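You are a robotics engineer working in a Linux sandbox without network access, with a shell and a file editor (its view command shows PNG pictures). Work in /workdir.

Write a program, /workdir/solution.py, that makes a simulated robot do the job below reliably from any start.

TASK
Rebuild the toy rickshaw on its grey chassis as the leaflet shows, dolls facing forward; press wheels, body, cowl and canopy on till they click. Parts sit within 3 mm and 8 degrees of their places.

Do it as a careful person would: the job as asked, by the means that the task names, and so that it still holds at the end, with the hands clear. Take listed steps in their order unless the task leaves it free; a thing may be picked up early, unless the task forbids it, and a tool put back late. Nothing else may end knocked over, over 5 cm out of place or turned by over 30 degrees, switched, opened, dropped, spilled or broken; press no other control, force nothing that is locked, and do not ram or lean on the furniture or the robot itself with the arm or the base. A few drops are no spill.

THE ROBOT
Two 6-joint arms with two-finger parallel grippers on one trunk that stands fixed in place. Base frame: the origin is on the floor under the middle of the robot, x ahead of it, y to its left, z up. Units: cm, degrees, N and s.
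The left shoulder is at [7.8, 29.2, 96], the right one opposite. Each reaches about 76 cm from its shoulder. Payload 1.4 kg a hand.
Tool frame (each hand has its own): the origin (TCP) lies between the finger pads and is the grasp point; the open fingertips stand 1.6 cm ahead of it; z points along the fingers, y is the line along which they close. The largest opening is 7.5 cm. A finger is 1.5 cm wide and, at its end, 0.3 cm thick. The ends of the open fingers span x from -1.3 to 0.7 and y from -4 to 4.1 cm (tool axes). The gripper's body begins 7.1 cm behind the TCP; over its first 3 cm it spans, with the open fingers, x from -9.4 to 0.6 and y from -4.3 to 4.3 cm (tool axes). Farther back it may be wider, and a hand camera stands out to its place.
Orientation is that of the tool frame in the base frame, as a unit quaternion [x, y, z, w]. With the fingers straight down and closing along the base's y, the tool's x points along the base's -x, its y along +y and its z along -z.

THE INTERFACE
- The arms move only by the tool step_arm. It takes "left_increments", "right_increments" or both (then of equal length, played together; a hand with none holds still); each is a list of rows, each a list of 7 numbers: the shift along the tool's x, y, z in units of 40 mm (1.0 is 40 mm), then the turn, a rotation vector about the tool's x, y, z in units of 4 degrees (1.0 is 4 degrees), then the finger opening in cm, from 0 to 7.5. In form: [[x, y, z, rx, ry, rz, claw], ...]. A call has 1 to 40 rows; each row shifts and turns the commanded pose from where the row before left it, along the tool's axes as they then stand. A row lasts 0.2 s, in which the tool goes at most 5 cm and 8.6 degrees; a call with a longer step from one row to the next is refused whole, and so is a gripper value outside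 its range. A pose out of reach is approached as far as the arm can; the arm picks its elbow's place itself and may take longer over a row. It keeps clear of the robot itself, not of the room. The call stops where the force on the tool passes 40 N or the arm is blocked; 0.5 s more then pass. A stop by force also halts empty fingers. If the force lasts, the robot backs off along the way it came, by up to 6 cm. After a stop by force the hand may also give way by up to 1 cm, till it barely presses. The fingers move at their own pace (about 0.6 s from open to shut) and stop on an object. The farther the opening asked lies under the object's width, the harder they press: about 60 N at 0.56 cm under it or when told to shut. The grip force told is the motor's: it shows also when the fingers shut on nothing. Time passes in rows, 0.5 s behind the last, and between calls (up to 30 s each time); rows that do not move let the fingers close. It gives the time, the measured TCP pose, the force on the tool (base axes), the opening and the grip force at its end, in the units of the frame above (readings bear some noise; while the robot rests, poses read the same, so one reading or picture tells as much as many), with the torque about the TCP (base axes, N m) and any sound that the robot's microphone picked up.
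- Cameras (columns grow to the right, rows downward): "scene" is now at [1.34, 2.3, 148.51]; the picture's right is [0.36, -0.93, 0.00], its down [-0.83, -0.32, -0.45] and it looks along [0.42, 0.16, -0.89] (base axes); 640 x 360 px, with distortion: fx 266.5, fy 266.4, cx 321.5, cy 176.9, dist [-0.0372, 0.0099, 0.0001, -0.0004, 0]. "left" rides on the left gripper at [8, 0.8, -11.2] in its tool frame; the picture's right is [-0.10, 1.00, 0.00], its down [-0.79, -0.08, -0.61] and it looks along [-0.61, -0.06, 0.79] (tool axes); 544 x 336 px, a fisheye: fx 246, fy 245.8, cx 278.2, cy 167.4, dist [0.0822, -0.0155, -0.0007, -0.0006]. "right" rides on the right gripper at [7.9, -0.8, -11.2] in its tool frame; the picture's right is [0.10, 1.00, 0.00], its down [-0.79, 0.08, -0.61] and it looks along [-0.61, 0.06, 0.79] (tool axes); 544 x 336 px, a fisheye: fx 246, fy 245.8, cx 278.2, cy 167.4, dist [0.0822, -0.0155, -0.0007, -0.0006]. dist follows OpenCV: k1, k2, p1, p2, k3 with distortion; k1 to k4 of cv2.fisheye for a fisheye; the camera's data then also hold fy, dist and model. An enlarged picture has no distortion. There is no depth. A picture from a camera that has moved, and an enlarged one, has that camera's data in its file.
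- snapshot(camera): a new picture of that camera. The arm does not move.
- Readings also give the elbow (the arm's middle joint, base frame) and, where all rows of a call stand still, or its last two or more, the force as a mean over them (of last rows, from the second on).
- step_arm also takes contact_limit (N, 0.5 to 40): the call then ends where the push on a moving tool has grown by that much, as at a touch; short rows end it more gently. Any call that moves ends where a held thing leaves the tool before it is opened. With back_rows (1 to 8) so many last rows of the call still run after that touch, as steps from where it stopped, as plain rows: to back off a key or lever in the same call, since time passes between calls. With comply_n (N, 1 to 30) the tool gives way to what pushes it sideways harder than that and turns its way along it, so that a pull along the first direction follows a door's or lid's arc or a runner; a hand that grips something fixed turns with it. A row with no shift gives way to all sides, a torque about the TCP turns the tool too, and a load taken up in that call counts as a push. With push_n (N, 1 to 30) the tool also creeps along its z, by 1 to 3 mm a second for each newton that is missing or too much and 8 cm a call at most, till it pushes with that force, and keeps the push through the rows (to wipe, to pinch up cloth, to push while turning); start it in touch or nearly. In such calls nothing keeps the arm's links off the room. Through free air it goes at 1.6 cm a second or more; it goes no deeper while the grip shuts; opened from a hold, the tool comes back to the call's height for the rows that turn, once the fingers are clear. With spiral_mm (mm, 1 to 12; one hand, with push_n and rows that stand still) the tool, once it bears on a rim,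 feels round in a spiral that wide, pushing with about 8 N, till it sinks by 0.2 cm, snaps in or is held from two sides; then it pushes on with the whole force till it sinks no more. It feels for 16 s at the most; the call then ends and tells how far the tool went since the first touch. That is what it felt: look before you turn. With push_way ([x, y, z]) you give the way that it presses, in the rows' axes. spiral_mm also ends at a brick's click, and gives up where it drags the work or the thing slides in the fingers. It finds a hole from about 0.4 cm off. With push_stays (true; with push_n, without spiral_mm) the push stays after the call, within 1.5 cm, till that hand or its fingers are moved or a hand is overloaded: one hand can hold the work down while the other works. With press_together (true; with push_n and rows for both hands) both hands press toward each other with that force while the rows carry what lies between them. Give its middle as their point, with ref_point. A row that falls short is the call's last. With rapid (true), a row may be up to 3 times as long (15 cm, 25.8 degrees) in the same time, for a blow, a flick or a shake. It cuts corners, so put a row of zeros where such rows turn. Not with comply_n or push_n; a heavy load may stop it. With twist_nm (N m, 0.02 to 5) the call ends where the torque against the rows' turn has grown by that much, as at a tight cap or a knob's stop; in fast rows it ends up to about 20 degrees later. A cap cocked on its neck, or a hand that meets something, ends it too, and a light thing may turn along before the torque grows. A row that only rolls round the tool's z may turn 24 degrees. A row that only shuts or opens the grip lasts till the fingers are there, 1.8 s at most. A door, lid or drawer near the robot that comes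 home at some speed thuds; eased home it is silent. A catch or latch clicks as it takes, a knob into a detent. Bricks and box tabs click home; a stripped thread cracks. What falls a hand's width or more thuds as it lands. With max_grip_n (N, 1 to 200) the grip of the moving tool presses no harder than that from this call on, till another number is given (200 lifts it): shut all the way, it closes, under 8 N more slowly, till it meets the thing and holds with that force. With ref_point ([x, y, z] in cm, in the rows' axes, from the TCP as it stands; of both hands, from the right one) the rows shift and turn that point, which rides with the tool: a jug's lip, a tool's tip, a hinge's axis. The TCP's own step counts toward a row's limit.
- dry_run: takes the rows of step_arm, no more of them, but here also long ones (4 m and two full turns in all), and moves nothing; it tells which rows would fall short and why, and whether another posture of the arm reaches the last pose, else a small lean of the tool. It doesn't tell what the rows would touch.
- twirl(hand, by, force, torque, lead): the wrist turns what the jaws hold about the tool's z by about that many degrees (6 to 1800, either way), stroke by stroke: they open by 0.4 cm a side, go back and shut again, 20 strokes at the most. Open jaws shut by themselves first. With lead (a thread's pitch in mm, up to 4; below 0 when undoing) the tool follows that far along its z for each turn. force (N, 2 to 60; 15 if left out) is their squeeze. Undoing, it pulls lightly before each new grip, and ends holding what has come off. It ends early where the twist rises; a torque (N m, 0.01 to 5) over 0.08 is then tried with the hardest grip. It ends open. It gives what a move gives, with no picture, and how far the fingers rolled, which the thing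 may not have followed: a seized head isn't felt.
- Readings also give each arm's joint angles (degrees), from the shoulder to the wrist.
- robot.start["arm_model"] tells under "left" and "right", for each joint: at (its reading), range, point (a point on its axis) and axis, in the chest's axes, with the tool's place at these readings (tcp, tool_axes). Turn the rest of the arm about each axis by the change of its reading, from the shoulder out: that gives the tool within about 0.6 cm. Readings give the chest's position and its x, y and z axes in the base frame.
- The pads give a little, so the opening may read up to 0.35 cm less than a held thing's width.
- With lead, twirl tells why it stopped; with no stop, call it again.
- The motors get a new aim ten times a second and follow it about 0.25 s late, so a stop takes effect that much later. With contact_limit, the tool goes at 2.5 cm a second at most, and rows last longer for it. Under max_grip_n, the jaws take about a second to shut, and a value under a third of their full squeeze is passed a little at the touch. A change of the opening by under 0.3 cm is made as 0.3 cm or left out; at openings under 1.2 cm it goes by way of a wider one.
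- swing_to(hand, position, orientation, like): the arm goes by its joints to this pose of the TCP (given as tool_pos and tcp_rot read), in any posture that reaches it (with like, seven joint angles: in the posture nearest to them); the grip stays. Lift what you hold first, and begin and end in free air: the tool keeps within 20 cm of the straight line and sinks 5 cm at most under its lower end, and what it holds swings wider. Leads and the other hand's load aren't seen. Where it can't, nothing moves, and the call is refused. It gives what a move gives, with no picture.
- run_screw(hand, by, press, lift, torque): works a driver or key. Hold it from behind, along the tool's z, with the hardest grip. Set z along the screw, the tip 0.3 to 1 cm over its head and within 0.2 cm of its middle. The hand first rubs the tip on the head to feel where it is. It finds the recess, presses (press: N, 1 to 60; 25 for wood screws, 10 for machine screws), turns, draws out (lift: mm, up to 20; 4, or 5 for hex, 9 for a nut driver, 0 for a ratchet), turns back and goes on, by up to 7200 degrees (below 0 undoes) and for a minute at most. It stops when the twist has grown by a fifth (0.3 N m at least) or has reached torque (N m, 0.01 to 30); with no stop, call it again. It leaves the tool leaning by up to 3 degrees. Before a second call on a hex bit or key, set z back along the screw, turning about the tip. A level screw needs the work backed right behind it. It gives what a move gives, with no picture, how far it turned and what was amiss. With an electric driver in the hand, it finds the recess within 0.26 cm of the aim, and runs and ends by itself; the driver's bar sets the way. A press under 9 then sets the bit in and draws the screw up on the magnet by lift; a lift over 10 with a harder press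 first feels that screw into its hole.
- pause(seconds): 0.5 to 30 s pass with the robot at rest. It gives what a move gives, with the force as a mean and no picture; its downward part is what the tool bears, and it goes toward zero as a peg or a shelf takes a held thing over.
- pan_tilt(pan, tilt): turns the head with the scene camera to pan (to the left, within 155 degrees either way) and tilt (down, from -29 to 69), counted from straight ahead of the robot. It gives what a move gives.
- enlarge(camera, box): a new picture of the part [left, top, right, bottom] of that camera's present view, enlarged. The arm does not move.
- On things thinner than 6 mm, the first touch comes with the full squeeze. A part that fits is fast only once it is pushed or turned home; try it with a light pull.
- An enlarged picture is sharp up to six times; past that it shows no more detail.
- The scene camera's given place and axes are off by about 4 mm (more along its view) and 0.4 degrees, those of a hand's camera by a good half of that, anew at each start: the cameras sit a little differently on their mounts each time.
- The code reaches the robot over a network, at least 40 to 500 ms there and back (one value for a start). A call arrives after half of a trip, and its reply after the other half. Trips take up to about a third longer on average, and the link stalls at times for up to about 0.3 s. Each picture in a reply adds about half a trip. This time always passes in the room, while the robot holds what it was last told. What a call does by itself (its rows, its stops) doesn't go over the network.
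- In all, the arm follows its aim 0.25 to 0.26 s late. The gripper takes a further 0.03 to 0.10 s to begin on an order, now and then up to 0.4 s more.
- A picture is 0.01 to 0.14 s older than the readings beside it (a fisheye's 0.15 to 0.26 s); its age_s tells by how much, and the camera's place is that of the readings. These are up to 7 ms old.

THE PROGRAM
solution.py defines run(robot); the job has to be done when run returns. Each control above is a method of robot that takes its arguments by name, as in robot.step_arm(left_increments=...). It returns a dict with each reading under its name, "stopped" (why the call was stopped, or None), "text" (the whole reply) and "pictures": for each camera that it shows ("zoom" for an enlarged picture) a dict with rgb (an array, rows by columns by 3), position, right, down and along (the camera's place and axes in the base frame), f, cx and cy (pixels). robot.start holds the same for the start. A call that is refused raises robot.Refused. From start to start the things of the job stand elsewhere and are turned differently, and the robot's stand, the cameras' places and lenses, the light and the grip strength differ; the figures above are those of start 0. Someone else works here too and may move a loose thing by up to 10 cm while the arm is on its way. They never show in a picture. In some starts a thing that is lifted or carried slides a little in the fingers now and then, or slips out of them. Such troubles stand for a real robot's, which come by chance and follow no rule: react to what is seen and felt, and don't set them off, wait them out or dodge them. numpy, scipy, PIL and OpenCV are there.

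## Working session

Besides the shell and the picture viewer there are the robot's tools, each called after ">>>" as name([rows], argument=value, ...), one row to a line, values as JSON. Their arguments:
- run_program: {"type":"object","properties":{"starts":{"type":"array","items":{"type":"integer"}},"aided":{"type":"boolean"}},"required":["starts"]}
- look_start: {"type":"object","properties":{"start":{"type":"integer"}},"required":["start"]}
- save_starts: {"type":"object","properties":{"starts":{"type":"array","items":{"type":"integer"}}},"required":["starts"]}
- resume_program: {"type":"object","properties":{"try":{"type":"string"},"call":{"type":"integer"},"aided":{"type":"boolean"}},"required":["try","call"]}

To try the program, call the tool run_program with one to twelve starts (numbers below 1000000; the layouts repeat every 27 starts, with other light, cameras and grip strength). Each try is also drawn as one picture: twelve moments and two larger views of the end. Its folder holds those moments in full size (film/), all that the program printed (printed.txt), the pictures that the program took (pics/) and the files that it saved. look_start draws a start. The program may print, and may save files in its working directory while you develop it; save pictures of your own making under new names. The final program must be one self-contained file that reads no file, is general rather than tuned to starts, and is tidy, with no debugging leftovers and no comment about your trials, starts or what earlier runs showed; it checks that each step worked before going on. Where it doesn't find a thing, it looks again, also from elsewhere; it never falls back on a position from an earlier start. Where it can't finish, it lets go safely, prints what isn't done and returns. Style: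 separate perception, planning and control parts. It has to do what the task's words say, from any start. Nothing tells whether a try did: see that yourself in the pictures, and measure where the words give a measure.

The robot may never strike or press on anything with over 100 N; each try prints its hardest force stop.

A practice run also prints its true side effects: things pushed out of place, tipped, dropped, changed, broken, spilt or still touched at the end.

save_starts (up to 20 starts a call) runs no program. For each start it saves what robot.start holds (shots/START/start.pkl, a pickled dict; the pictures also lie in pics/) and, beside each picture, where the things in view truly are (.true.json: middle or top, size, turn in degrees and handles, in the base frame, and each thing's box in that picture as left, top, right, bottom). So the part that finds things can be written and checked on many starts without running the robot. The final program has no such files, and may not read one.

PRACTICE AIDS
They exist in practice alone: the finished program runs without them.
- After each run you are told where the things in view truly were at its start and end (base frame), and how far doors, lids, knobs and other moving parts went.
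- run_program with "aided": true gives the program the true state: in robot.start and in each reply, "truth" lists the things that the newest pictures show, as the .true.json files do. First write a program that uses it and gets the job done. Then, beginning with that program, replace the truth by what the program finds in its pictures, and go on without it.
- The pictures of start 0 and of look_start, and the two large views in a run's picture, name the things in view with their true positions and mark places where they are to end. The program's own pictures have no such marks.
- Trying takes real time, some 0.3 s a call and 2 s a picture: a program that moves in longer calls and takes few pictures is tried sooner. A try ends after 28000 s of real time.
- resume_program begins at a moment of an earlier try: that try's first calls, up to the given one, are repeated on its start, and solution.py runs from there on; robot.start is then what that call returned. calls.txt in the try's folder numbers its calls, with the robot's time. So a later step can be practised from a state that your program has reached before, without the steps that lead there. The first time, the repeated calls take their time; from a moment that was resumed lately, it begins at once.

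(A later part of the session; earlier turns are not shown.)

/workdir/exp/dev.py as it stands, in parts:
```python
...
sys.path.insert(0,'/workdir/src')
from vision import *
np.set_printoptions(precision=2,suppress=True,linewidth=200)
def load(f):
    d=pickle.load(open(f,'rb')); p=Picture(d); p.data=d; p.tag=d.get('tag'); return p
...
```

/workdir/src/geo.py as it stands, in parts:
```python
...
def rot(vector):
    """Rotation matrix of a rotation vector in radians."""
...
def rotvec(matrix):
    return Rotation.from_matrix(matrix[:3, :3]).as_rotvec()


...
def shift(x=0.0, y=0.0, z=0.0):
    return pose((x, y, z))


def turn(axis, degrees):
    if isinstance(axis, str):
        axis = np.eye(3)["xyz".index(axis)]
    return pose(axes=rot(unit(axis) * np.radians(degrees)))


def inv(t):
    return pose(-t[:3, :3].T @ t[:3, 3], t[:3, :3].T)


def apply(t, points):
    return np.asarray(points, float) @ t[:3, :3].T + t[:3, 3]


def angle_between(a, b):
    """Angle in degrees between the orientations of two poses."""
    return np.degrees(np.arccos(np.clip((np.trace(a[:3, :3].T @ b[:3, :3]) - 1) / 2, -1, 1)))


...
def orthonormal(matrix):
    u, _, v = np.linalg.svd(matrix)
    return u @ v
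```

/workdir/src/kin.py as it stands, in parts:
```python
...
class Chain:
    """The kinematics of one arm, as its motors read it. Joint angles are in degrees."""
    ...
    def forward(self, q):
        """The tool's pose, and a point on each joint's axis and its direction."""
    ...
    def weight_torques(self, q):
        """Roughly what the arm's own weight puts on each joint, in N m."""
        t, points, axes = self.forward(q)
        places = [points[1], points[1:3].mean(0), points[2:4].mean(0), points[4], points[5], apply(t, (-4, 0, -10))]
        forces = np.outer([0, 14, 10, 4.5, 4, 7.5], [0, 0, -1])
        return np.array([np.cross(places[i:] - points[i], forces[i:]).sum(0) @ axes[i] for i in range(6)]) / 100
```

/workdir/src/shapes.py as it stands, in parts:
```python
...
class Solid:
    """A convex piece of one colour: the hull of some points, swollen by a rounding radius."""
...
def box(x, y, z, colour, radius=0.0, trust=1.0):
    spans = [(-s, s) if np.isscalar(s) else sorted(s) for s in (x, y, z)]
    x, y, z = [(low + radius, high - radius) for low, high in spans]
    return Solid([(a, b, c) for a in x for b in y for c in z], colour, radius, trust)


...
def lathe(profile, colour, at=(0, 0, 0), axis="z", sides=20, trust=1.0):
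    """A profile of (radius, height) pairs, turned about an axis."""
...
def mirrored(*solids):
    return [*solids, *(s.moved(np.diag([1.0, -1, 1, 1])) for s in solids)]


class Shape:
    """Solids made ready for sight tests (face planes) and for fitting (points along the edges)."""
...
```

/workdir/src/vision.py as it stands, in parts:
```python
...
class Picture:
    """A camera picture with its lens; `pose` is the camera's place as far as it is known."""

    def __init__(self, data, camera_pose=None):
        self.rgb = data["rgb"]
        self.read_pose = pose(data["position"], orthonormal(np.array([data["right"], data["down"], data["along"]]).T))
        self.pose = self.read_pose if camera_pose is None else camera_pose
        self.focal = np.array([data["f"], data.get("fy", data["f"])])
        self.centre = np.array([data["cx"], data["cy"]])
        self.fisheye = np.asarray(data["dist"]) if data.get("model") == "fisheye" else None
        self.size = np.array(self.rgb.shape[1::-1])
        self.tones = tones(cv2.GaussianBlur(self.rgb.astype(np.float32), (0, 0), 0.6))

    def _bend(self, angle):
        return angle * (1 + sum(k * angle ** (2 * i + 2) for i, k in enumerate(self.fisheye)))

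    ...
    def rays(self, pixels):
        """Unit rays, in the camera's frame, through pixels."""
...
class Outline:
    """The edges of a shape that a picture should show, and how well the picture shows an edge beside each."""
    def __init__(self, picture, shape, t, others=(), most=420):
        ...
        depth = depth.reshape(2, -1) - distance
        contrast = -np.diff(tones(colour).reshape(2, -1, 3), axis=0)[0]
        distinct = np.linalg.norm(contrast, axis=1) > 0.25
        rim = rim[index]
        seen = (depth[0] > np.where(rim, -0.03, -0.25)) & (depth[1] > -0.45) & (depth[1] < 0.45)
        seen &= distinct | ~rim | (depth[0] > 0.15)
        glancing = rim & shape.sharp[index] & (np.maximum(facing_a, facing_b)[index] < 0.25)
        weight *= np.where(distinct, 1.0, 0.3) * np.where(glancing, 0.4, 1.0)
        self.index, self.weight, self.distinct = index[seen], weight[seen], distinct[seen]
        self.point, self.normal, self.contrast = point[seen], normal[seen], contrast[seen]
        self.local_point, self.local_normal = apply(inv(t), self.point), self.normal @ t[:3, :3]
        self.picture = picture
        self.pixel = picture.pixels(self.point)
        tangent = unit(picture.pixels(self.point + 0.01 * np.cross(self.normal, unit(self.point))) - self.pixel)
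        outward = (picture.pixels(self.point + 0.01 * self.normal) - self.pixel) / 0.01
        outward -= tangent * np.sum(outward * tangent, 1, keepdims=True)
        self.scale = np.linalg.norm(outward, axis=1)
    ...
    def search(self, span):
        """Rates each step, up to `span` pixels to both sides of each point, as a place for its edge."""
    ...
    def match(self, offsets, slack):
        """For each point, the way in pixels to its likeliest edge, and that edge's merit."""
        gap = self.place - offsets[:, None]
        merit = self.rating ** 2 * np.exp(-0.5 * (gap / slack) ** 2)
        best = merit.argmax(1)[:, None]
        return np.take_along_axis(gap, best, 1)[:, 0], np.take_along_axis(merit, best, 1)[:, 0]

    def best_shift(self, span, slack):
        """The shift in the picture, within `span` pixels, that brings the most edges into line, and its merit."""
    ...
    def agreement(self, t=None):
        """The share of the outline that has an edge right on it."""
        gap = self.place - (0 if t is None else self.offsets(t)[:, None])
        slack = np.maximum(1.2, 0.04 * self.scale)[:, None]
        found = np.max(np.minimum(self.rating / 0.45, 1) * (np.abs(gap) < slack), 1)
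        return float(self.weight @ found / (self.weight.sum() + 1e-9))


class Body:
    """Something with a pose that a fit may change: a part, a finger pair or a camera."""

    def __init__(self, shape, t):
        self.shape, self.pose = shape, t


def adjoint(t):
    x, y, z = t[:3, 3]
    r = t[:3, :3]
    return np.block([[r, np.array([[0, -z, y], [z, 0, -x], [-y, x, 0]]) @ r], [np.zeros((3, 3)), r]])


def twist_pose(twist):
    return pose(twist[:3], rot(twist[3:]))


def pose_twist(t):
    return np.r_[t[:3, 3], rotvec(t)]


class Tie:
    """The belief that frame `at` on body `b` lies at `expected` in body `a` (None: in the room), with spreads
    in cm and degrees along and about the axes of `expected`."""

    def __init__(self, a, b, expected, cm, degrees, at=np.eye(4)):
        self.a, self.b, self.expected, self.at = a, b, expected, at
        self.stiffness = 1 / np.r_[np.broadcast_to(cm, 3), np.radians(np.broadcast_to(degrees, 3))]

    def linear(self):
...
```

View /tmp/a.png

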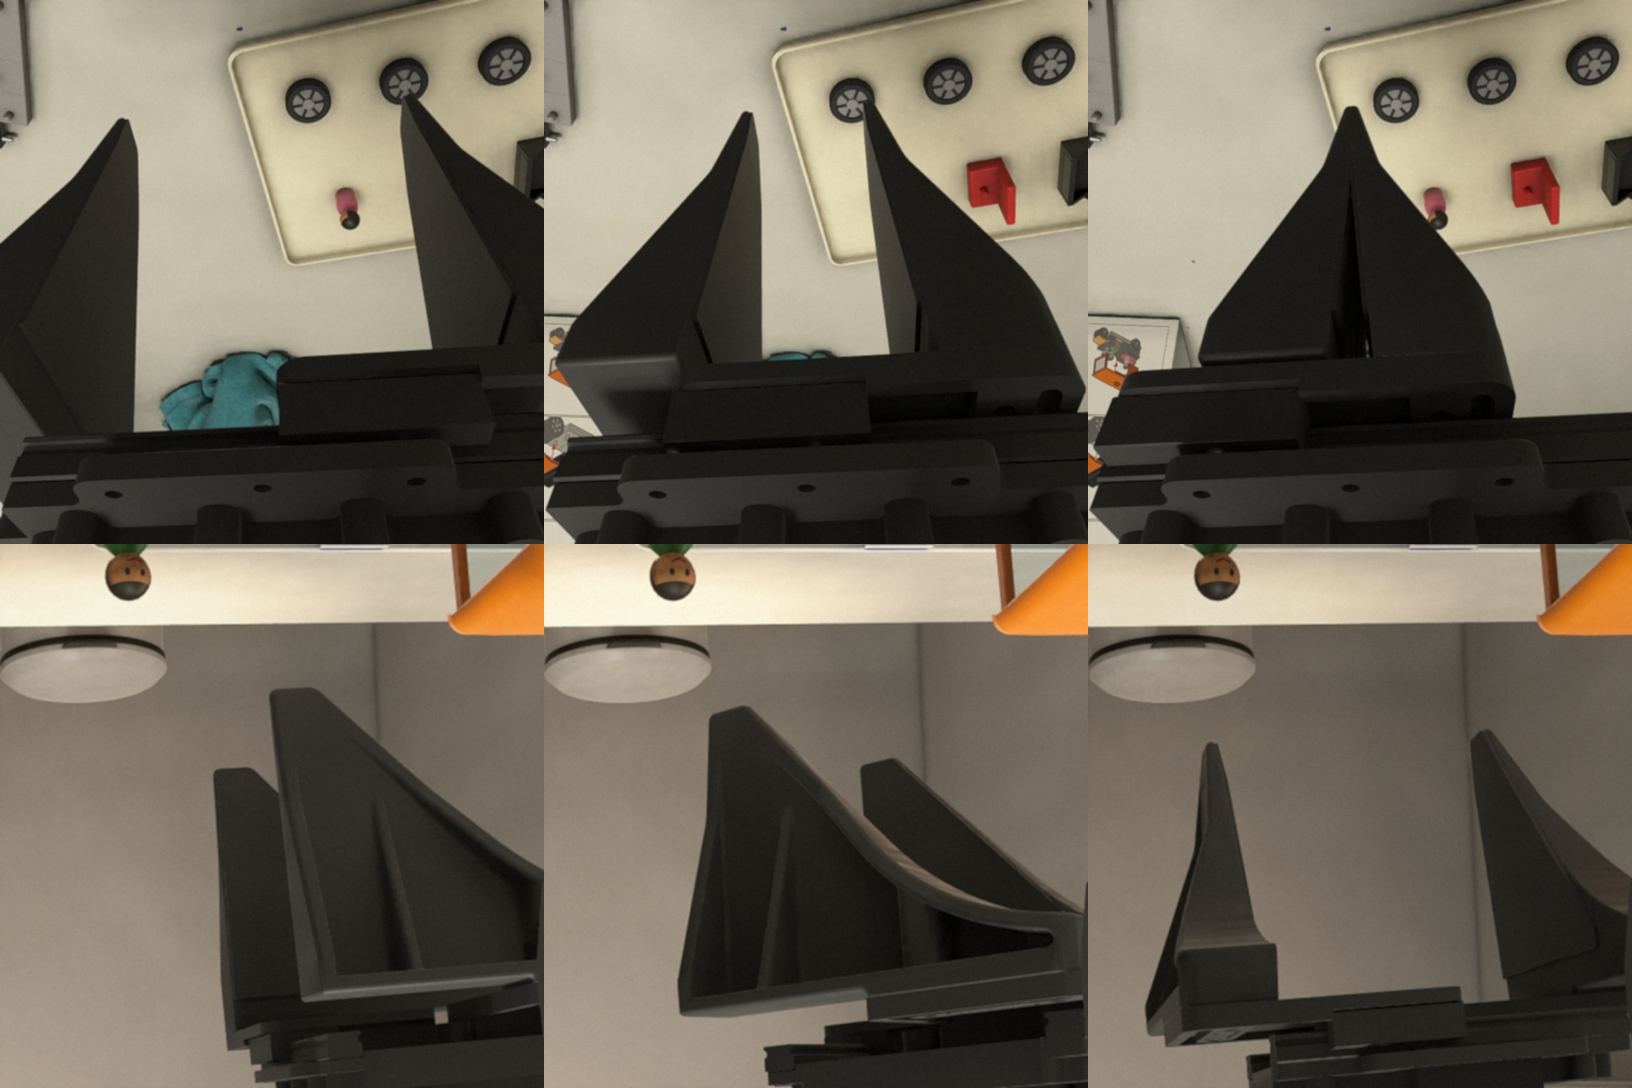

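```bash
cd /workdir && cp src/vision.py exp/vision_old.py && python3 - <<'E'
import re
s=open('src/vision.py').read()
s=s[:s.index('class Body:')]
s=s.replace('''    """A camera picture with its lens; `pose` is the camera's place as far as it is known."""

    def __init__(self, data, camera_pose=None):
        self.rgb = data["rgb"]
        self.read_pose = pose(data["position"], orthonormal(np.array([data["right"], data["down"], data["along"]]).T))
        self.pose = self.read_pose if camera_pose is None else camera_pose
''','''    """A camera picture with its lens; `pose` is the camera's place as the robot reads it."""

    def __init__(self, data):
        self.rgb = data["rgb"]
        self.pose = pose(data["position"], orthonormal(np.array([data["right"], data["down"], data["along"]]).T))
''')
s+='''class Fit:
    """The pose in a picture that suits both a shape's edges and a guess with its covariance."""

    def __init__(self, picture, shape, guess, covariance, others=(), finest=0.04):
        self.picture, self.shape, self.guess, self.others = picture, shape, guess, others
        self.pose, self.agreement, self.information = guess, 0.0, np.zeros((6, 6))
        self.stiffness = np.linalg.inv(covariance)
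        outline = Outline(picture, shape, guess, others, 200)
        self.extent = outline.weight.sum()
        if len(outline) < 6:
            return
        slopes = self._slopes(outline)
        doubt = np.sqrt(np.average(np.sum(slopes @ covariance * slopes, 1), weights=outline.weight))
        if doubt > 0.12:
            covariance = self._slide(outline, covariance, min(3.5 * doubt, 4.0))
            doubt = np.sqrt(np.average(np.sum(slopes @ covariance * slopes, 1), weights=outline.weight))
        slack = np.clip(2.0 * doubt, 0.1, 0.5)
        self._settle(slack)
        while slack > finest:
            slack = max(finest, slack * 0.45)
            self._settle(slack)

    @staticmethod
    def _slopes(outline):
        return np.hstack([outline.local_normal, np.cross(outline.local_point, outline.local_normal)])

    def _slide(self, outline, covariance, span):
        """Moves the shape across the view, by up to `span` cm, onto its edges; gives the covariance that is left."""
        scale = np.median(outline.scale)
        step = max(1.0, span * scale / 14, 0.07 * scale)
        pixels, _ = outline.search(span * scale).best_shift(span * scale, step)
        middle = np.average(outline.point, 0, outline.weight)
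        way = self.picture.rays(self.picture.pixels(middle) + pixels) * np.linalg.norm(middle) - middle
        across = np.linalg.svd(middle[None])[2][1:]
        local = across @ self.guess[:3, :3]
        slopes = np.hstack([local, np.cross(apply(inv(self.guess), middle), local)])
        gain = covariance @ slopes.T @ np.linalg.inv(slopes @ covariance @ slopes.T + np.eye(2) * (step / scale) ** 2)
        self.pose = self.guess @ twist_pose(gain @ across @ way)
        return covariance - gain @ slopes @ covariance

    def _settle(self, slack):
        outline = Outline(self.picture, self.shape, self.pose, self.others)
        self.extent = outline.weight.sum()
        if len(outline) < 6:
            self.agreement = 0.0
            return
        scale = np.median(outline.scale)
        outline.search(max(3.0, 2.5 * slack * scale))
        slopes = np.column_stack([self._slopes(outline), outline.rim]) * outline.scale[:, None]
        swelling = 0.0
        for narrowing in (1.0, 0.8, 0.6, 0.5, 0.4):
            reach = max(0.9, narrowing * slack * scale)
            gap, merit = outline.match(outline.offsets(self.pose) + swelling * slopes[:, 6], reach)
            weight = merit * outline.weight / (0.3 + (0.012 * scale) ** 2 + 0.1 * reach ** 2)
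            normal, pull = (slopes.T * weight) @ slopes, slopes.T @ (weight * gap)
            firmness = 1 / (0.012 ** 2 + (0.3 / scale) ** 2)
            normal[6, 6] += firmness
            pull[6] -= firmness * swelling
            self.information = normal[:6, :6] - np.outer(normal[6, :6], normal[6, :6]) / normal[6, 6]
            normal[:6, :6] += self.stiffness
            pull[:6] -= self.stiffness @ pose_twist(inv(self.guess) @ self.pose)
            step = np.linalg.solve(normal, pull)
            self.pose, swelling = self.pose @ twist_pose(step[:6]), swelling + step[6]
        self.agreement = outline.agreement(self.pose)

    @property
    def surprise(self):
        """How many standard deviations the fit lies from the guess."""
        twist = pose_twist(inv(self.guess) @ self.pose)
        return float(np.sqrt(twist @ self.stiffness @ twist))
'''
s=s.replace("self.index, self.weight, self.distinct = index[seen], weight[seen], distinct[seen]","self.index, self.weight, self.distinct, self.rim = index[seen], weight[seen], distinct[seen], rim[seen]")
open('src/vision.py','w').write(s)
g=open('src/geo.py').read()
g+='''

def adjoint(t):
    x, y, z = t[:3, 3]
    matrix = np.zeros((6, 6))
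    matrix[:3, :3] = matrix[3:, 3:] = t[:3, :3]
    matrix[:3, 3:] = np.array([[0, -z, y], [z, 0, -x], [-y, x, 0]]) @ t[:3, :3]
    return matrix


def twist_pose(twist):
    return pose(twist[:3], rot(twist[3:]))


def pose_twist(t):
    return np.r_[t[:3, 3], rotvec(t)]


def spread(cm, degrees):
    """The covariance of a pose with these standard deviations along and about its axes."""
    return np.diag(np.r_[np.broadcast_to(cm, 3), np.radians(np.broadcast_to(degrees, 3))] ** 2)
'''
open('src/geo.py','w').write(g)
E
sed -i 's/^from vision import \*/sys.path.insert(0,"\/workdir\/exp")\nfrom vision_old import */' exp/dev.py
cat > src/belief.py <<'E'
import numpy as np
from geo import *
from vision import *


class Belief:
    """One Gaussian over the errors of the arms, the cameras and the things: an extended Kalman filter."""

    def __init__(self):
        self.nodes, self.covariance = [], np.zeros((0, 0))

    def enrol(self, node, covariance):
        start, size = len(self.covariance), len(covariance)
        self.covariance = np.pad(self.covariance, (0, size))
        self.covariance[start:, start:] = covariance
        self.nodes.append(node)
        return slice(start, start + size)

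    def slope(self, a, b):
        """How the pose of `b` as seen from `a` (None: the room) changes with the errors, in the axes of `b`."""
        return b.slope() if a is None else b.slope() - adjoint(inv(b.pose) @ a.pose) @ a.slope()

    def doubt(self, a, b):
        slope = self.slope(a, b)
        return slope @ self.covariance @ slope.T

    def _correct(self, a, b, at, target, noise, information):
        """Moves frame `at` on `b` toward `target` in `a`, as far as the covariances and `noise` let it."""
        total = np.zeros(len(self.covariance))
        for _ in range(3):
            slope = adjoint(inv(at)) @ self.slope(a, b)
            shared = self.covariance @ slope.T
            prior = slope @ shared + noise
            miss = pose_twist(inv(b.pose @ at) @ (target if a is None else a.pose @ target))
            step = shared @ np.linalg.solve(prior, miss + slope @ total) - total
            for node in self.nodes:
                node.nudge(step[node.span])
            total += step
        weight = np.linalg.inv(prior) if information is None else np.linalg.solve(np.eye(6) + information @ prior,
                                                                                  information)
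        self.covariance -= shared @ weight @ shared.T
        self.covariance = (self.covariance + self.covariance.T) / 2

    def tell(self, a, b, expected, cm, degrees, at=np.eye(4)):
        """Takes in that frame `at` on `b` lies at `expected` in `a`, within these spreads."""
        self._correct(a, b, at, expected, spread(cm, degrees), None)

    def fit(self, picture, camera, thing, scenery, guess=None, **options):
        view = inv(camera.pose)
        others = [(other.shape, view @ other.pose) for other in scenery if other is not thing]
        guess = view @ (thing.pose if guess is None else guess)
        return Fit(picture, thing.shape, guess, self.doubt(camera, thing) + FIT_NOISE, others, **options)

    def absorb(self, camera, thing, fit):
        self._correct(camera, thing, np.eye(4), fit.pose, FIT_NOISE, fit.information)


FIT_NOISE = spread(0.012, 0.2)


class Frame:
    """A pose that is fixed to a parent (None: the room) and known only within some spread."""

    def __init__(self, belief, parent, local, cm, degrees):
        self.belief, self.parent, self.local = belief, parent, local
        self.span = belief.enrol(self, spread(cm, degrees))

    @property
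    def pose(self):
        return self.local if self.parent is None else self.parent.pose @ self.local

    def slope(self):
        slope = np.zeros((6, len(self.belief.covariance)))
        if self.parent is not None:
            slope = adjoint(inv(self.local)) @ self.parent.slope()
        slope[:, self.span] += np.eye(6)
        return slope

    def nudge(self, step):
        self.local = self.local @ twist_pose(step)

    def attach(self, parent):
        """From now on it moves with `parent`."""
        change = np.eye(len(self.belief.covariance))
        change[self.span] = self.belief.slope(parent, self)
        self.belief.covariance = change @ self.belief.covariance @ change.T
        self.parent, self.local = parent, self.pose if parent is None else inv(parent.pose) @ self.pose

    def loosen(self, cm, degrees, at=np.eye(4)):
        """It may have moved by so much along and about the axes of its frame `at`."""
        self.belief.covariance[self.span, self.span] += adjoint(at) @ spread(cm, degrees) @ adjoint(at).T

    def place(self, parent, local, cm, degrees, at=np.eye(4)):
        """Forgets what was known and starts from a new guess."""
        self.belief.covariance[self.span] = self.belief.covariance[:, self.span] = 0
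        self.parent, self.local = parent, local
        self.loosen(cm, degrees, at)


class Wrist:
    """The true pose of a tool. It differs from the read one by an offset of each joint, by each joint's give under
    the arm's weight, and by a wobble that is forgotten as the arm moves on."""

    WOBBLE = spread(0.09, 0.35)

    def __init__(self, belief, chain, read, joints):
        self.belief, self.chain, self.read, self.joints = belief, chain, read, joints
        self.errors = np.zeros(18)
        covariance = np.diag(np.radians([1.5, 1.5, 1.5, 2, 2, 3, 0, 0.1, 0.1, 0.4, 0.4, 0.4, 0, 0, 0, 0, 0, 0]) ** 2)
        covariance[12:, 12:] = self.WOBBLE
        self.span = belief.enrol(self, covariance)
        self.nudge(0)

    def offsets(self, joints):
        return np.degrees(self.errors[:6] + self.errors[6:12] * self.chain.weight_torques(joints))

    def error(self, joints):
        """The true pose in the frame of the read one, at these joint angles."""
        return inv(self.chain.pose(joints)) @ self.chain.pose(joints + self.offsets(joints))

    def nudge(self, step):
        self.errors = self.errors + step
        self.pose = self.read @ self.error(self.joints) @ twist_pose(self.errors[12:])

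    def slope(self):
        tool, points, axes = self.chain.forward(self.joints + self.offsets(self.joints))
        turns = np.hstack([np.cross(axes, tool[:3, 3] - points) @ tool[:3, :3], axes @ tool[:3, :3]]).T
        slope = np.zeros((6, len(self.belief.covariance)))
        slope[:, self.span] = np.hstack([turns, turns * self.chain.weight_torques(self.joints), np.eye(6)])
        return slope

    def moved_to(self, read, joints):
        way = np.linalg.norm(read[:3, 3] - self.read[:3, 3]) / 30 + angle_between(read, self.read) / 60
        self.read, self.joints = read, joints
        self.shake(np.exp(-way - 0.002))

    def shake(self, kept):
        """Keeps only this share of what is known about the wobble."""
        wobble, covariance = slice(self.span.stop - 6, self.span.stop), self.belief.covariance
        covariance[wobble] *= kept
        covariance[:, wobble] *= kept
        covariance[wobble, wobble] += (1 - kept ** 2) * self.WOBBLE
        self.errors[12:] *= kept
        self.nudge(0)
E
cat > src/parts.py <<'E'
import functools
from shapes import *


def peg(x, y, low, top, colour):
    return lathe([(0.3, low), (0.3, top - 0.17), (0.18, top)], colour, (x, y, 0), sides=12)


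def stub(x, inner, outer):
    return lathe([(0.28, inner), (0.28, outer - 0.15), (0.18, outer)], "steel", (x, 0, 0.65), "y", 12, 0.3)


CHASSIS = Shape([
    box((0, 12.9), 2.5, (0, 1.2), "grey", 0.03), box((12.9, 15.48), 0.36, (0.15, 1.17), "black"),
    box((-0.24, 0), 2.38, (0.2, 0.8), "black"), box((8.6, 9.2), 0.82, (1.2, 1.83), "grey"),
    *mirrored(stub(2.9, 2.5, 3.3), stub(14.7, 0.36, 1.2), peg(3.5, 1.3, 1.2, 2, "grey"), peg(12, 1.3, 1.2, 2, "grey"))])

FINGER_SECTIONS = [  # z; then x and the inner and outer y of the front edge; then those of the back edge
    (1.52, 0.5, 0, 0.05, -0.25, 0.05, 0.1), (1.3, 0.65, 0, 0.25, -0.54, 0, 0.27), (0, 0.68, 0, 0.44, -1.7, 0, 0.49),
    (-1.5, 0.66, 0, 0.73, -3.06, 0.08, 0.76), (-3, 0.67, 0.16, 1.34, -4.39, 0.17, 1.41),
    (-4.5, 0.66, 0.21, 1.97, -6.18, 0.32, 1.66), (-6.2, 0.66, 0.43, 2.58, -9.14, 0.3, 1.5)]


@functools.lru_cache(maxsize=64)
def gripper(width):
    """The hand at an opening, in the tool frame."""
    rings = [[(xf, width / 2 + a, z), (xf, width / 2 + b, z), (xb, width / 2 + c, z), (xb, width / 2 + d, z)]
             for z, xf, a, b, xb, c, d in FINGER_SECTIONS]
    pieces = [Solid(a + b, "finger", trust=float(a[0][2] > -2)) for a, b in zip(rings, rings[1:])]
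    return Shape([*mirrored(*pieces), box((-9.4, 0.7), 5.5, (-10, -6.2), "finger", trust=0)], 0.3)
E
cat > exp/t_ekf.py <<'E'
import sys,pickle,glob,time; sys.path.insert(0,'/workdir/src')
from belief import *; from parts import *; from kin import *
np.set_printoptions(precision=2,suppress=True,linewidth=200)
for run in ('008_start0','008_start6'):
    D='/workdir/runs/'+run+'/'; st=pickle.load(open(D+'start.pkl','rb'))
    B=Belief(); W={};C={}
    def rd(r,h): return pose(r[h+'_tool_pos'],Rotation.from_quat(r[h+'_tcp_rot']).as_matrix()),np.array(r[h+'_joint angles'])[JOINTS]
    for h in('left','right'):
        W[h]=Wrist(B,Chain(st,h),*rd(st,h)); C[h]=Frame(B,W[h],inv(W[h].read)@Picture(st['pictures'][h]).pose,.22,.27)
    t=[t for t in st['truth'] if t['name']=='rickshaw chassis'][0]
    T0=shift(*t['centre'])@turn('z',t['yaw'])@shift(*-CHASSIS.middle)
    ch=Frame(B,None,T0,(1,1,.5),(.1,.1,3)); ch.shape=CHASSIS
    for h in W:
        for f in sorted(glob.glob(D+f'v_{h}??.pkl')):
            d=pickle.load(open(f,'rb')); p=Picture(d); r,q=rd(d['read'],h)
            W[h].moved_to(p.pose@inv(inv(rd(st,h)[0])@Picture(st['pictures'][h]).pose),q)
            t0=time.time(); fit=B.fit(p,C[h],ch,[]); t1=time.time()
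            tw=pose_twist(inv(fit.guess@shift(*CHASSIS.middle))@fit.pose@shift(*CHASSIS.middle))
            if fit.agreement>.4: B.absorb(C[h],ch,fit)
            print(h,f[-6:-4],f'ag {fit.agreement:.2f} sur {fit.surprise:.1f}',tw[:3],np.degrees(tw[3:]),f'{t1-t0:.2f} {time.time()-t1:.2f}',pose_twist(inv(r)@W[h].read)[:3].round(3))
        print(np.degrees(W[h].errors[:12]))
    for tag,h in (('ownL7.5','left'),('ownL3.0','left'),('ownL0.0','left'),('ownR','right')):
        d=pickle.load(open(D+f'v_{tag}.pkl','rb')); p=Picture(d); W[h].moved_to(*rd(d['read'],h)); W[h].shape=gripper(d['read'][h+'_width'])
        fit=B.fit(p,C[h],W[h],[]); B.absorb(C[h],W[h],fit); tw=pose_twist(inv(fit.guess)@fit.pose)
        print(tag,f'ag {fit.agreement:.2f} sur {fit.surprise:.1f}',tw[:3],np.degrees(tw[3:]),np.sqrt(np.diag(B.doubt(C[h],W[h])))[:3])
    tw=pose_twist(inv(T0)@ch.pose); print('chassis err',tw[:3],np.degrees(tw[3:]))
E
python3 exp/t_ekf.py
```

```text
left 00 ag 0.80 sur 0.6 [-0.29 -0.01  0.14] [ 0.46  0.91 -1.65] 0.04 0.00 [-0.06  0.03 -0.04]
left 01 ag 0.75 sur 1.2 [ 0.26 -0.15 -0.08] [-0.14 -0.3   0.37] 0.03 0.00 [-0.01  0.01 -0.02]
left 02 ag 0.73 sur 1.5 [ 0.16  0.32 -0.03] [ 0.58 -1.07 -0.09] 0.03 0.00 [0.01 0.02 0.03]
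left 03 ag 0.80 sur 0.6 [-0.05  0.07  0.04] [0.11 0.15 0.06] 0.02 0.00 [-0.04  0.    0.02]
left 04 ag 0.90 sur 1.4 [ 0.03 -0.14  0.05] [0.16 0.11 0.5 ] 0.02 0.00 [0.03 0.03 0.  ]
left 05 ag 0.83 sur 0.6 [ 0.01  0.01 -0.03] [-0.31 -0.06  0.07] 0.02 0.00 [ 0.01 -0.   -0.01]
left 06 ag 0.80 sur 1.7 [-0.03 -0.27  0.03] [-0.27  0.25 -0.13] 0.02 0.00 [-0.04  0.01 -0.01]
left 07 ag 0.81 sur 1.1 [-0.07  0.12  0.02] [0.21 0.17 0.01] 0.02 0.00 [-0.06  0.01 -0.03]
left 08 ag 0.91 sur 1.2 [-0.01 -0.14 -0.01] [-0.25  0.23 -0.04] 0.02 0.00 [-0.07  0.03 -0.02]
left 09 ag 0.85 sur 0.9 [ 0.06  0.01 -0.01] [-0.15  0.14  0.15] 0.02 0.00 [-0.03  0.01  0.  ]
left 10 ag 0.87 sur 0.7 [ 0.08  0.03 -0.03] [ 0.08 -0.15  0.11] 0.02 0.00 [-0.05  0.02 -0.02]
left 11 ag 0.80 sur 0.9 [-0.   -0.04  0.02] [-0.01  0.05 -0.31] 0.02 0.00 [-0.07  0.02  0.01]
left 12 ag 0.91 sur 0.8 [-0.06 -0.02  0.02] [0.   0.17 0.25] 0.02 0.00 [0.02 0.02 0.  ]
left 13 ag 0.85 sur 1.1 [-0.08 -0.07 -0.01] [-0.07  0.09 -0.28] 0.02 0.01 [-0.03 -0.01 -0.  ]
left 14 ag 0.78 sur 1.6 [ 0.12  0.02 -0.01] [-0.02 -0.1   0.35] 0.02 0.00 [-0.05 -0.01 -0.  ]
left 15 ag 0.80 sur 1.0 [-0.07  0.01  0.03] [ 0.08  0.15 -0.24] 0.02 0.00 [-0.04 -0.   -0.01]
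left 16 ag 0.92 sur 0.7 [0.02 0.01 0.04] [ 0.05 -0.04  0.23] 0.02 0.00 [ 0.   -0.02 -0.04]
left 17 ag 0.86 sur 0.5 [ 0.   -0.03  0.  ] [-0.06 -0.09 -0.17] 0.02 0.00 [-0.05  0.01  0.01]
left 18 ag 0.74 sur 2.0 [-0.09 -0.21 -0.  ] [-0.36  0.18 -0.13] 0.02 0.00 [-0.03  0.02  0.  ]
left 19 ag 0.82 sur 1.4 [0.07 0.15 0.02] [ 0.27 -0.11 -0.03] 0.02 0.01 [-0.07 -0.02 -0.03]
[-0.17 -0.39  0.45 -0.68 -0.4   1.12  0.   -0.    0.03  0.51 -0.09  0.  ]
right 00 ag 0.89 sur 1.7 [-0.77  1.96  1.27] [ 3.8  -0.9   1.43] 0.04 0.00 [-0.02 -0.21  0.05]
right 01 ag 0.81 sur 0.3 [ 0.03 -0.04 -0.01] [0.04 0.03 0.04] 0.02 0.00 [-0.09 -0.16  0.01]
right 02 ag 0.93 sur 1.0 [ 0.12 -0.11  0.02] [-0.09  0.33  0.03] 0.02 0.00 [-0.04 -0.02  0.03]
right 03 ag 0.90 sur 1.2 [ 0.15 -0.01 -0.06] [ 0.09 -0.1  -0.3 ] 0.02 0.00 [-0.07 -0.16  0.07]
right 04 ag 0.88 sur 1.3 [ 0.14 -0.09  0.19] [ 0.06 -0.43 -0.27] 0.02 0.00 [-0.02 -0.02  0.01]
right 05 ag 0.77 sur 2.1 [-0.21  0.18  0.02] [0.02 0.38 0.46] 0.02 0.01 [ 0.06  0.03 -0.03]
right 06 ag 0.76 sur 1.9 [ 0.16 -0.04  0.16] [-0.02 -0.39 -0.28] 0.02 0.00 [-0.02  0.   -0.03]
right 07 ag 0.89 sur 0.9 [ 0.09 -0.01 -0.02] [ 0.18  0.05 -0.18] 0.02 0.00 [-0.01 -0.17  0.09]
right 08 ag 0.85 sur 1.0 [-0.12  0.01  0.03] [-0.01  0.09  0.08] 0.02 0.00 [0.   0.01 0.05]
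right 09 ag 0.91 sur 0.5 [-0.02  0.01 -0.03] [ 0.06  0.09 -0.01] 0.02 0.00 [-0.1  -0.05  0.03]
right 10 ag 0.90 sur 1.2 [0.08 0.04 0.07] [ 0.16 -0.06 -0.05] 0.02 0.00 [-0.11 -0.07  0.01]
right 11 ag 0.89 sur 0.8 [ 0.08  0.   -0.01] [ 0.15  0.03 -0.12] 0.02 0.00 [-0.03 -0.2   0.03]
right 12 ag 0.90 sur 0.5 [ 0.   -0.01 -0.03] [0.02 0.15 0.05] 0.02 0.01 [-0.02  0.01 -0.01]
right 13 ag 0.85 sur 0.9 [ 0.06 -0.    0.05] [ 0.31  0.   -0.17] 0.02 0.01 [-0.03 -0.17  0.06]
right 14 ag 0.89 sur 1.3 [ 0.1  -0.06 -0.01] [-0.09  0.16 -0.14] 0.02 0.00 [-0.09 -0.07  0.03]
right 15 ag 0.88 sur 0.6 [ 0.06  0.02 -0.  ] [ 0.16  0.   -0.08] 0.02 0.00 [-0.03 -0.21  0.05]
right 16 ag 0.88 sur 0.9 [-0.02 -0.02  0.06] [-0.06  0.23  0.1 ] 0.02 0.01 [-0.08 -0.08  0.01]
right 17 ag 0.81 sur 0.7 [ 0.06 -0.03  0.  ] [-0.02  0.02 -0.09] 0.02 0.00 [-0.05 -0.03  0.09]
right 18 ag 0.90 sur 1.4 [ 0.16 -0.02 -0.02] [-0.06 -0.12 -0.13] 0.02 0.00 [-0.07 -0.07 -0.  ]
right 19 ag 0.89 sur 0.3 [-0.02 -0.    0.01] [0.11 0.01 0.01] 0.02 0.01 [-0.03 -0.19  0.05]
[-0.99  0.97 -0.31  2.36  1.    0.56  0.    0.01  0.    0.2   0.38 -0.  ]
ownL7.5 ag 0.90 sur 4.1 [ 0.17 -0.02  0.07] [-0.01 -0.5   0.15] [0.02 0.02 0.05]
ownL3.0 ag 0.84 sur 1.4 [ 0.02 -0.    0.02] [ 0.03 -0.13  0.1 ] [0.01 0.01 0.04]
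ownL0.0 ag 0.30 sur 1.3 [-0.01 -0.01 -0.04] [-0.    0.11 -0.03] [0.01 0.01 0.04]
ownR ag 0.83 sur 3.2 [ 0.02  0.13 -0.04] [ 0.04 -0.11 -0.07] [0.02 0.02 0.06]
chassis err [-0.1  -0.38 -0.06] [-0.01  0.15 -0.48]
left 00 ag 0.89 sur 0.7 [-0.38 -0.61 -0.28] [ 0.01 -0.52 -0.92] 0.05 0.01 [-0.03 -0.03  0.01]
left 01 ag 0.80 sur 1.2 [ 0.39 -0.2   0.17] [-0.83 -0.43  0.15] 0.03 0.01 [-0.01 -0.    0.01]
left 02 ag 0.91 sur 1.6 [ 0.2   0.25 -0.12] [-0.49 -1.32  0.59] 0.03 0.00 [ 0.04 -0.01 -0.03]
left 03 ag 0.89 sur 0.7 [0.01 0.07 0.07] [ 0.24 -0.07 -0.13] 0.02 0.00 [-0.01 -0.03  0.04]
left 04 ag 0.88 sur 1.1 [0.14 0.04 0.02] [-0.14 -0.37  0.43] 0.02 0.00 [-0.01  0.04 -0.02]
left 05 ag 0.86 sur 2.0 [ 0.01 -0.14  0.24] [-0.34 -0.18 -0.02] 0.02 0.00 [ 0.01 -0.01 -0.02]
left 06 ag 0.88 sur 1.5 [-0.17 -0.1   0.07] [-0.48 -0.05  0.16] 0.02 0.00 [-0.04 -0.1   0.01]
left 07 ag 0.90 sur 0.8 [0.02 0.06 0.05] [ 0.19  0.02 -0.16] 0.02 0.00 [-0.01 -0.    0.01]
left 08 ag 0.80 sur 1.9 [-0.15 -0.18  0.02] [-0.13  0.13 -0.43] 0.02 0.00 [-0.03 -0.07 -0.02]
left 09 ag 0.83 sur 1.1 [ 0.04 -0.04 -0.08] [-0.13 -0.21  0.24] 0.02 0.00 [ 0.02 -0.03 -0.02]
left 10 ag 0.92 sur 0.7 [-0.    0.09 -0.02] [0.25 0.14 0.03] 0.02 0.00 [-0.08 -0.01  0.01]
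left 11 ag 0.91 sur 0.9 [-0.06 -0.01  0.03] [ 0.08  0.14 -0.26] 0.02 0.00 [-0.01 -0.04 -0.01]
left 12 ag 0.77 sur 0.8 [-0.01  0.08  0.01] [0.15 0.21 0.02] 0.02 0.00 [ 0.   -0.01 -0.01]
left 13 ag 0.82 sur 0.7 [-0.03 -0.04 -0.04] [-0.05  0.12 -0.13] 0.02 0.00 [-0.03 -0.03  0.01]
left 14 ag 0.88 sur 0.6 [-0.   -0.02  0.01] [-0.09  0.18  0.05] 0.02 0.00 [-0.03 -0.   -0.02]
left 15 ag 0.91 sur 0.8 [-0.01  0.05  0.01] [ 0.14  0.03 -0.21] 0.02 0.00 [-0.02 -0.04  0.03]
left 16 ag 0.82 sur 0.8 [ 0.05  0.   -0.01] [0.1  0.1  0.11] 0.02 0.01 [-0.01 -0.03  0.03]
left 17 ag 0.78 sur 0.7 [-0.02 -0.05  0.04] [-0.12  0.05 -0.18] 0.02 0.01 [ 0.03 -0.04 -0.01]
left 18 ag 0.92 sur 2.2 [-0.2  -0.03 -0.08] [-0.07 -0.02 -0.11] 0.02 0.00 [-0.01 -0.03 -0.01]
left 19 ag 0.90 sur 0.9 [0.08 0.01 0.05] [ 0.07 -0.12 -0.06] 0.02 0.00 [ 0.01 -0.04  0.01]
[-0.68  0.14  0.83  0.77 -1.17  0.23  0.   -0.02 -0.01  0.49  0.03  0.  ]
right 00 ag 0.91 sur 1.3 [ 1.12 -0.45  0.24] [-0.12 -1.48  2.07] 0.04 0.00 [ 0.17  0.14 -0.04]
right 01 ag 0.91 sur 1.6 [0.   0.04 0.15] [-0.72  0.16  0.49] 0.02 0.00 [ 0.18  0.06 -0.02]
right 02 ag 0.85 sur 3.0 [-0.14 -0.78 -0.16] [-0.29  0.64  0.06] 0.02 0.00 [ 0.01  0.01 -0.04]
right 03 ag 0.90 sur 0.6 [ 0.01  0.04 -0.02] [ 0.22 -0.1   0.  ] 0.02 0.00 [ 0.14  0.14 -0.04]
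right 04 ag 0.88 sur 2.4 [ 0.02 -0.35  0.17] [-1.08  0.41  0.06] 0.02 0.00 [0.02 0.   0.01]
right 05 ag 0.74 sur 2.6 [-0.18  0.29  0.04] [0.11 0.61 0.2 ] 0.02 0.00 [-0.04  0.03  0.01]
right 06 ag 0.85 sur 2.0 [ 0.08 -0.15  0.16] [-0.42 -0.07  0.16] 0.02 0.00 [-0.02  0.    0.04]
right 07 ag 0.88 sur 1.1 [ 0.05 -0.03 -0.03] [ 0.32 -0.15 -0.06] 0.02 0.00 [ 0.15  0.09 -0.03]
right 08 ag 0.81 sur 1.2 [-0.15 -0.   -0.06] [-0.06 -0.07 -0.16] 0.02 0.00 [-0.01  0.02 -0.03]
right 09 ag 0.86 sur 0.5 [-0.04 -0.01 -0.03] [-0.01  0.03  0.06] 0.02 0.00 [ 0.1   0.02 -0.02]
right 10 ag 0.85 sur 1.0 [ 0.06  0.05 -0.01] [ 0.17  0.15 -0.  ] 0.02 0.01 [ 0.12  0.01 -0.  ]
right 11 ag 0.90 sur 0.8 [ 0.03 -0.01  0.01] [ 0.25 -0.14 -0.07] 0.02 0.00 [ 0.14  0.1  -0.02]
right 12 ag 0.82 sur 0.6 [-0.06  0.   -0.04] [0.   0.21 0.09] 0.02 0.00 [ 0.03 -0.02  0.02]
right 13 ag 0.86 sur 0.6 [ 0.04 -0.04  0.01] [ 0.09 -0.13 -0.11] 0.02 0.00 [ 0.16  0.07 -0.03]
right 14 ag 0.87 sur 0.5 [ 0.02 -0.02 -0.01] [ 0.03  0.03 -0.19] 0.02 0.00 [ 0.04  0.02 -0.01]
right 15 ag 0.90 sur 0.7 [ 0.05 -0.02  0.02] [ 0.17 -0.16 -0.11] 0.02 0.00 [ 0.14  0.11 -0.03]
right 16 ag 0.90 sur 1.5 [-0.09  0.15  0.02] [0.13 0.17 0.15] 0.02 0.00 [0.11 0.01 0.  ]
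right 17 ag 0.80 sur 1.3 [ 0.05 -0.12 -0.07] [-0.24 -0.16 -0.3 ] 0.02 0.00 [ 0.07  0.01 -0.04]
right 18 ag 0.71 sur 2.3 [ 0.1  -0.22  0.  ] [-0.33  0.27 -0.09] 0.02 0.01 [ 0.11 -0.02 -0.01]
right 19 ag 0.88 sur 0.5 [-0.01 -0.01 -0.01] [ 0.12 -0.03 -0.05] 0.02 0.00 [ 0.16  0.1  -0.04]
[ 1.21 -0.07  0.11 -2.   -0.27  3.19  0.    0.05  0.03  0.22  0.44  0.  ]
ownL7.5 ag 0.92 sur 2.6 [0.1  0.05 0.09] [-0.04 -0.27  0.18] [0.02 0.02 0.05]
ownL3.0 ag 0.88 sur 1.1 [0.02 0.   0.02] [ 0.04 -0.11  0.08] [0.02 0.01 0.04]
ownL0.0 ag 0.36 sur 1.3 [-0.01 -0.   -0.04] [ 0.01  0.1  -0.02] [0.02 0.01 0.04]
ownR ag 0.88 sur 2.8 [-0.07 -0.1  -0.06] [-0.12  0.01  0.04] [0.02 0.02 0.05]
chassis err [ 0.27  0.64 -0.26] [0.07 0.16 1.82]
```

```bash
cd /workdir && cat > /tmp/t.py <<'E'
import sys,pickle,glob,time; sys.path.insert(0,'/workdir/src')
from belief import *; from parts import *; from kin import *
np.set_printoptions(precision=2,suppress=True,linewidth=200)
def rd(r,h): return pose(r[h+'_tool_pos'],Rotation.from_quat(r[h+'_tcp_rot']).as_matrix()),np.array(r[h+'_joint angles'])[JOINTS]
for run in ('008_start0','008_start6'):
    D='/workdir/runs/'+run+'/'; st=pickle.load(open(D+'start.pkl','rb'))
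    for h in('left','right'):
        M=inv(rd(st,h)[0])@Picture(st['pictures'][h]).pose; ch=Chain(st,h)
        print(run,h,M[:3,3])
        for f in sorted(glob.glob(D+f'v_{h}0?.pkl'))[:7]:
            d=pickle.load(open(f,'rb')); p=Picture(d); r,q=rd(d['read'],h)
            tw=pose_twist(inv(r)@p.pose@inv(M)); t2=pose_twist(inv(r)@ch.pose(q))
            print('  ',tw[:3],np.degrees(tw[3:]),' fk',t2[:3],np.degrees(t2[3:]),q)
E
python3 /tmp/t.py
```

```text
008_start0 left [  7.97   0.73 -11.13]
   [-0.06  0.03 -0.03] [ 0.15 -0.01 -0.06]  fk [ 0.03 -0.   -0.04] [ 0.09 -0.06 -0.06] [ 36.8  48.8  69.4  79.4  98.  -18.7]
   [-0.01  0.01 -0.02] [0.09 0.06 0.01]  fk [ 0.02 -0.02 -0.06] [ 0.03 -0.05  0.07] [ 23.6  22.1 103.   55.3  91.2  38.6]
   [0.01 0.02 0.03] [0.12 0.05 0.07]  fk [-0.   -0.02 -0.01] [0.01 0.   0.08] [  4.3   3.8 136.   24.6  57.8 -42.5]
   [-0.04  0.    0.02] [ 0.02  0.11 -0.07]  fk [-0.02 -0.06  0.02] [-0.05 -0.02 -0.05] [ 36.6  49.5  68.   80.2  98.  -18.4]
   [0.03 0.03 0.  ] [0.03 0.03 0.09]  fk [ 0.05  0.02 -0.02] [-0.05  0.07  0.1 ] [ 26.5  -4.6 131.7  40.8  94.6 101.2]
   [ 0.01 -0.   -0.01] [0.05 0.02 0.07]  fk [ 0.01 -0.02 -0.04] [0.07 0.02 0.04] [ 54.5  13.8 118.7  51.1 124.5  92.7]
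   [-0.04  0.02 -0.01] [ 0.21  0.09 -0.05]  fk [-0.04 -0.01 -0.02] [ 0.1  -0.03 -0.01] [ 47.1  -2.5 149.1  13.1 102.6 -93.6]
008_start0 right [  7.94  -0.68 -11.19]
   [-0.02 -0.21  0.05] [-0.1   0.03 -0.05]  fk [0.02 0.08 0.02] [-0.23  0.07  0.04] [ 45.4  35.3  90.1  35.4  60.4 -90.8]
   [-0.09 -0.16  0.01] [ 0.06 -0.01  0.  ]  fk [-0.02 -0.02 -0.03] [ 0.08  0.01 -0.06] [ 47.7  49.5  61.7  55.7  65.9 -54.5]
   [-0.04 -0.02  0.03] [-0.   -0.04  0.03]  fk [0.03 0.01 0.02] [-0.02 -0.    0.02] [47.  59.4 43.3 68.  75.1 29.6]
   [-0.06 -0.16  0.07] [0.02 0.03 0.  ]  fk [-0.01  0.05  0.03] [-0.07  0.04  0.03] [ 45.1  35.1  89.8  35.7  60.5 -91.3]
   [-0.02 -0.02  0.01] [-0.04  0.04 -0.06]  fk [ 0.01  0.05 -0.  ] [-0.06  0.03 -0.09] [ 69.8  39.1  84.1  37.2 119.3  52.6]
   [ 0.06  0.03 -0.03] [-0.07  0.09  0.11]  fk [-0.03 -0.04  0.02] [ 0.13 -0.04  0.06] [52.3 63.7 38.  76.  90.1 92.6]
   [-0.02  0.   -0.03] [0.01 0.1  0.05]  fk [-0.01 -0.04  0.02] [ 0.13  0.1  -0.03] [ 65.4  57.7  45.5  69.6 112.3  65.5]
008_start6 left [  7.98   0.8  -11.13]
   [-0.03 -0.03  0.01] [ 0.03 -0.05 -0.09]  fk [0.03 0.03 0.01] [ 0.03 -0.1  -0.12] [ 36.6  49.1  68.7  79.6  98.1 -18.7]
   [-0.01 -0.    0.01] [0.09 0.04 0.01]  fk [-0.01  0.02  0.01] [ 0.03  0.01 -0.05] [ 23.5  22.2 103.3  55.1  91.2  38.5]
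   [ 0.04 -0.   -0.03] [ 0.05 -0.01  0.04]  fk [ 0.02  0.03 -0.04] [-0.04 -0.01 -0.04] [  4.    3.3 136.5  24.2  57.9 -42.3]
   [-0.01 -0.03  0.04] [-0.02  0.04 -0.06]  fk [-0.01 -0.02  0.02] [-0.04 -0.04  0.01] [ 36.5  49.2  68.4  79.6  98.1 -18.7]
   [-0.01  0.04 -0.02] [ 0.07  0.06 -0.07]  fk [-0.01 -0.03 -0.06] [ 0.09  0.03 -0.17] [ 26.3  -4.6 131.6  41.   94.6 101.1]
   [ 0.01 -0.01 -0.02] [ 0.03  0.   -0.05]  fk [-0.02  0.02  0.02] [-0.06 -0.03 -0.06] [ 54.6  13.3 119.5  50.8 124.9  92.6]
   [-0.04 -0.1   0.01] [ 0.02  0.18 -0.03]  fk [ 0.01  0.02 -0.03] [-0.09  0.1  -0.04] [ 46.9  -2.8 149.2  13.  102.3 -93.5]
008_start6 right [  7.89  -0.86 -11.22]
   [ 0.17  0.14 -0.04] [-0.14  0.15 -0.06]  fk [0.01 0.03 0.02] [-0.11  0.14 -0.08] [ 45.5  35.4  89.8  35.3  60.6 -91.1]
   [ 0.18  0.06 -0.02] [0.04 0.06 0.02]  fk [ 0.02  0.02 -0.  ] [ 0.04  0.01 -0.01] [ 47.8  49.3  62.   55.2  65.9 -54.1]
   [ 0.01  0.   -0.04] [-0.04  0.    0.11]  fk [0.04 0.03 0.03] [0.08 0.09 0.  ] [47.  59.2 44.2 67.3 75.4 29.8]
   [ 0.14  0.14 -0.04] [0.   0.06 0.09]  fk [0.05 0.06 0.01] [-0.01  0.03  0.18] [ 45.5  35.3  89.8  35.2  60.7 -90.8]
   [0.02 0.   0.02] [-0.11 -0.02 -0.02]  fk [-0.    0.09 -0.04] [-0.16 -0.03 -0.06] [ 69.7  39.   83.9  37.2 119.3  52.2]
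   [-0.04  0.03  0.01] [0.   0.03 0.04]  fk [ 0.    0.01 -0.03] [ 0.05 -0.   -0.  ] [52.2 63.7 37.8 75.9 90.  92.7]
   [-0.02  0.    0.04] [-0.02 -0.03  0.16]  fk [0.01 0.05 0.02] [ 0.   -0.02  0.09] [ 65.4  58.3  44.1  70.5 112.6  65.6]
```

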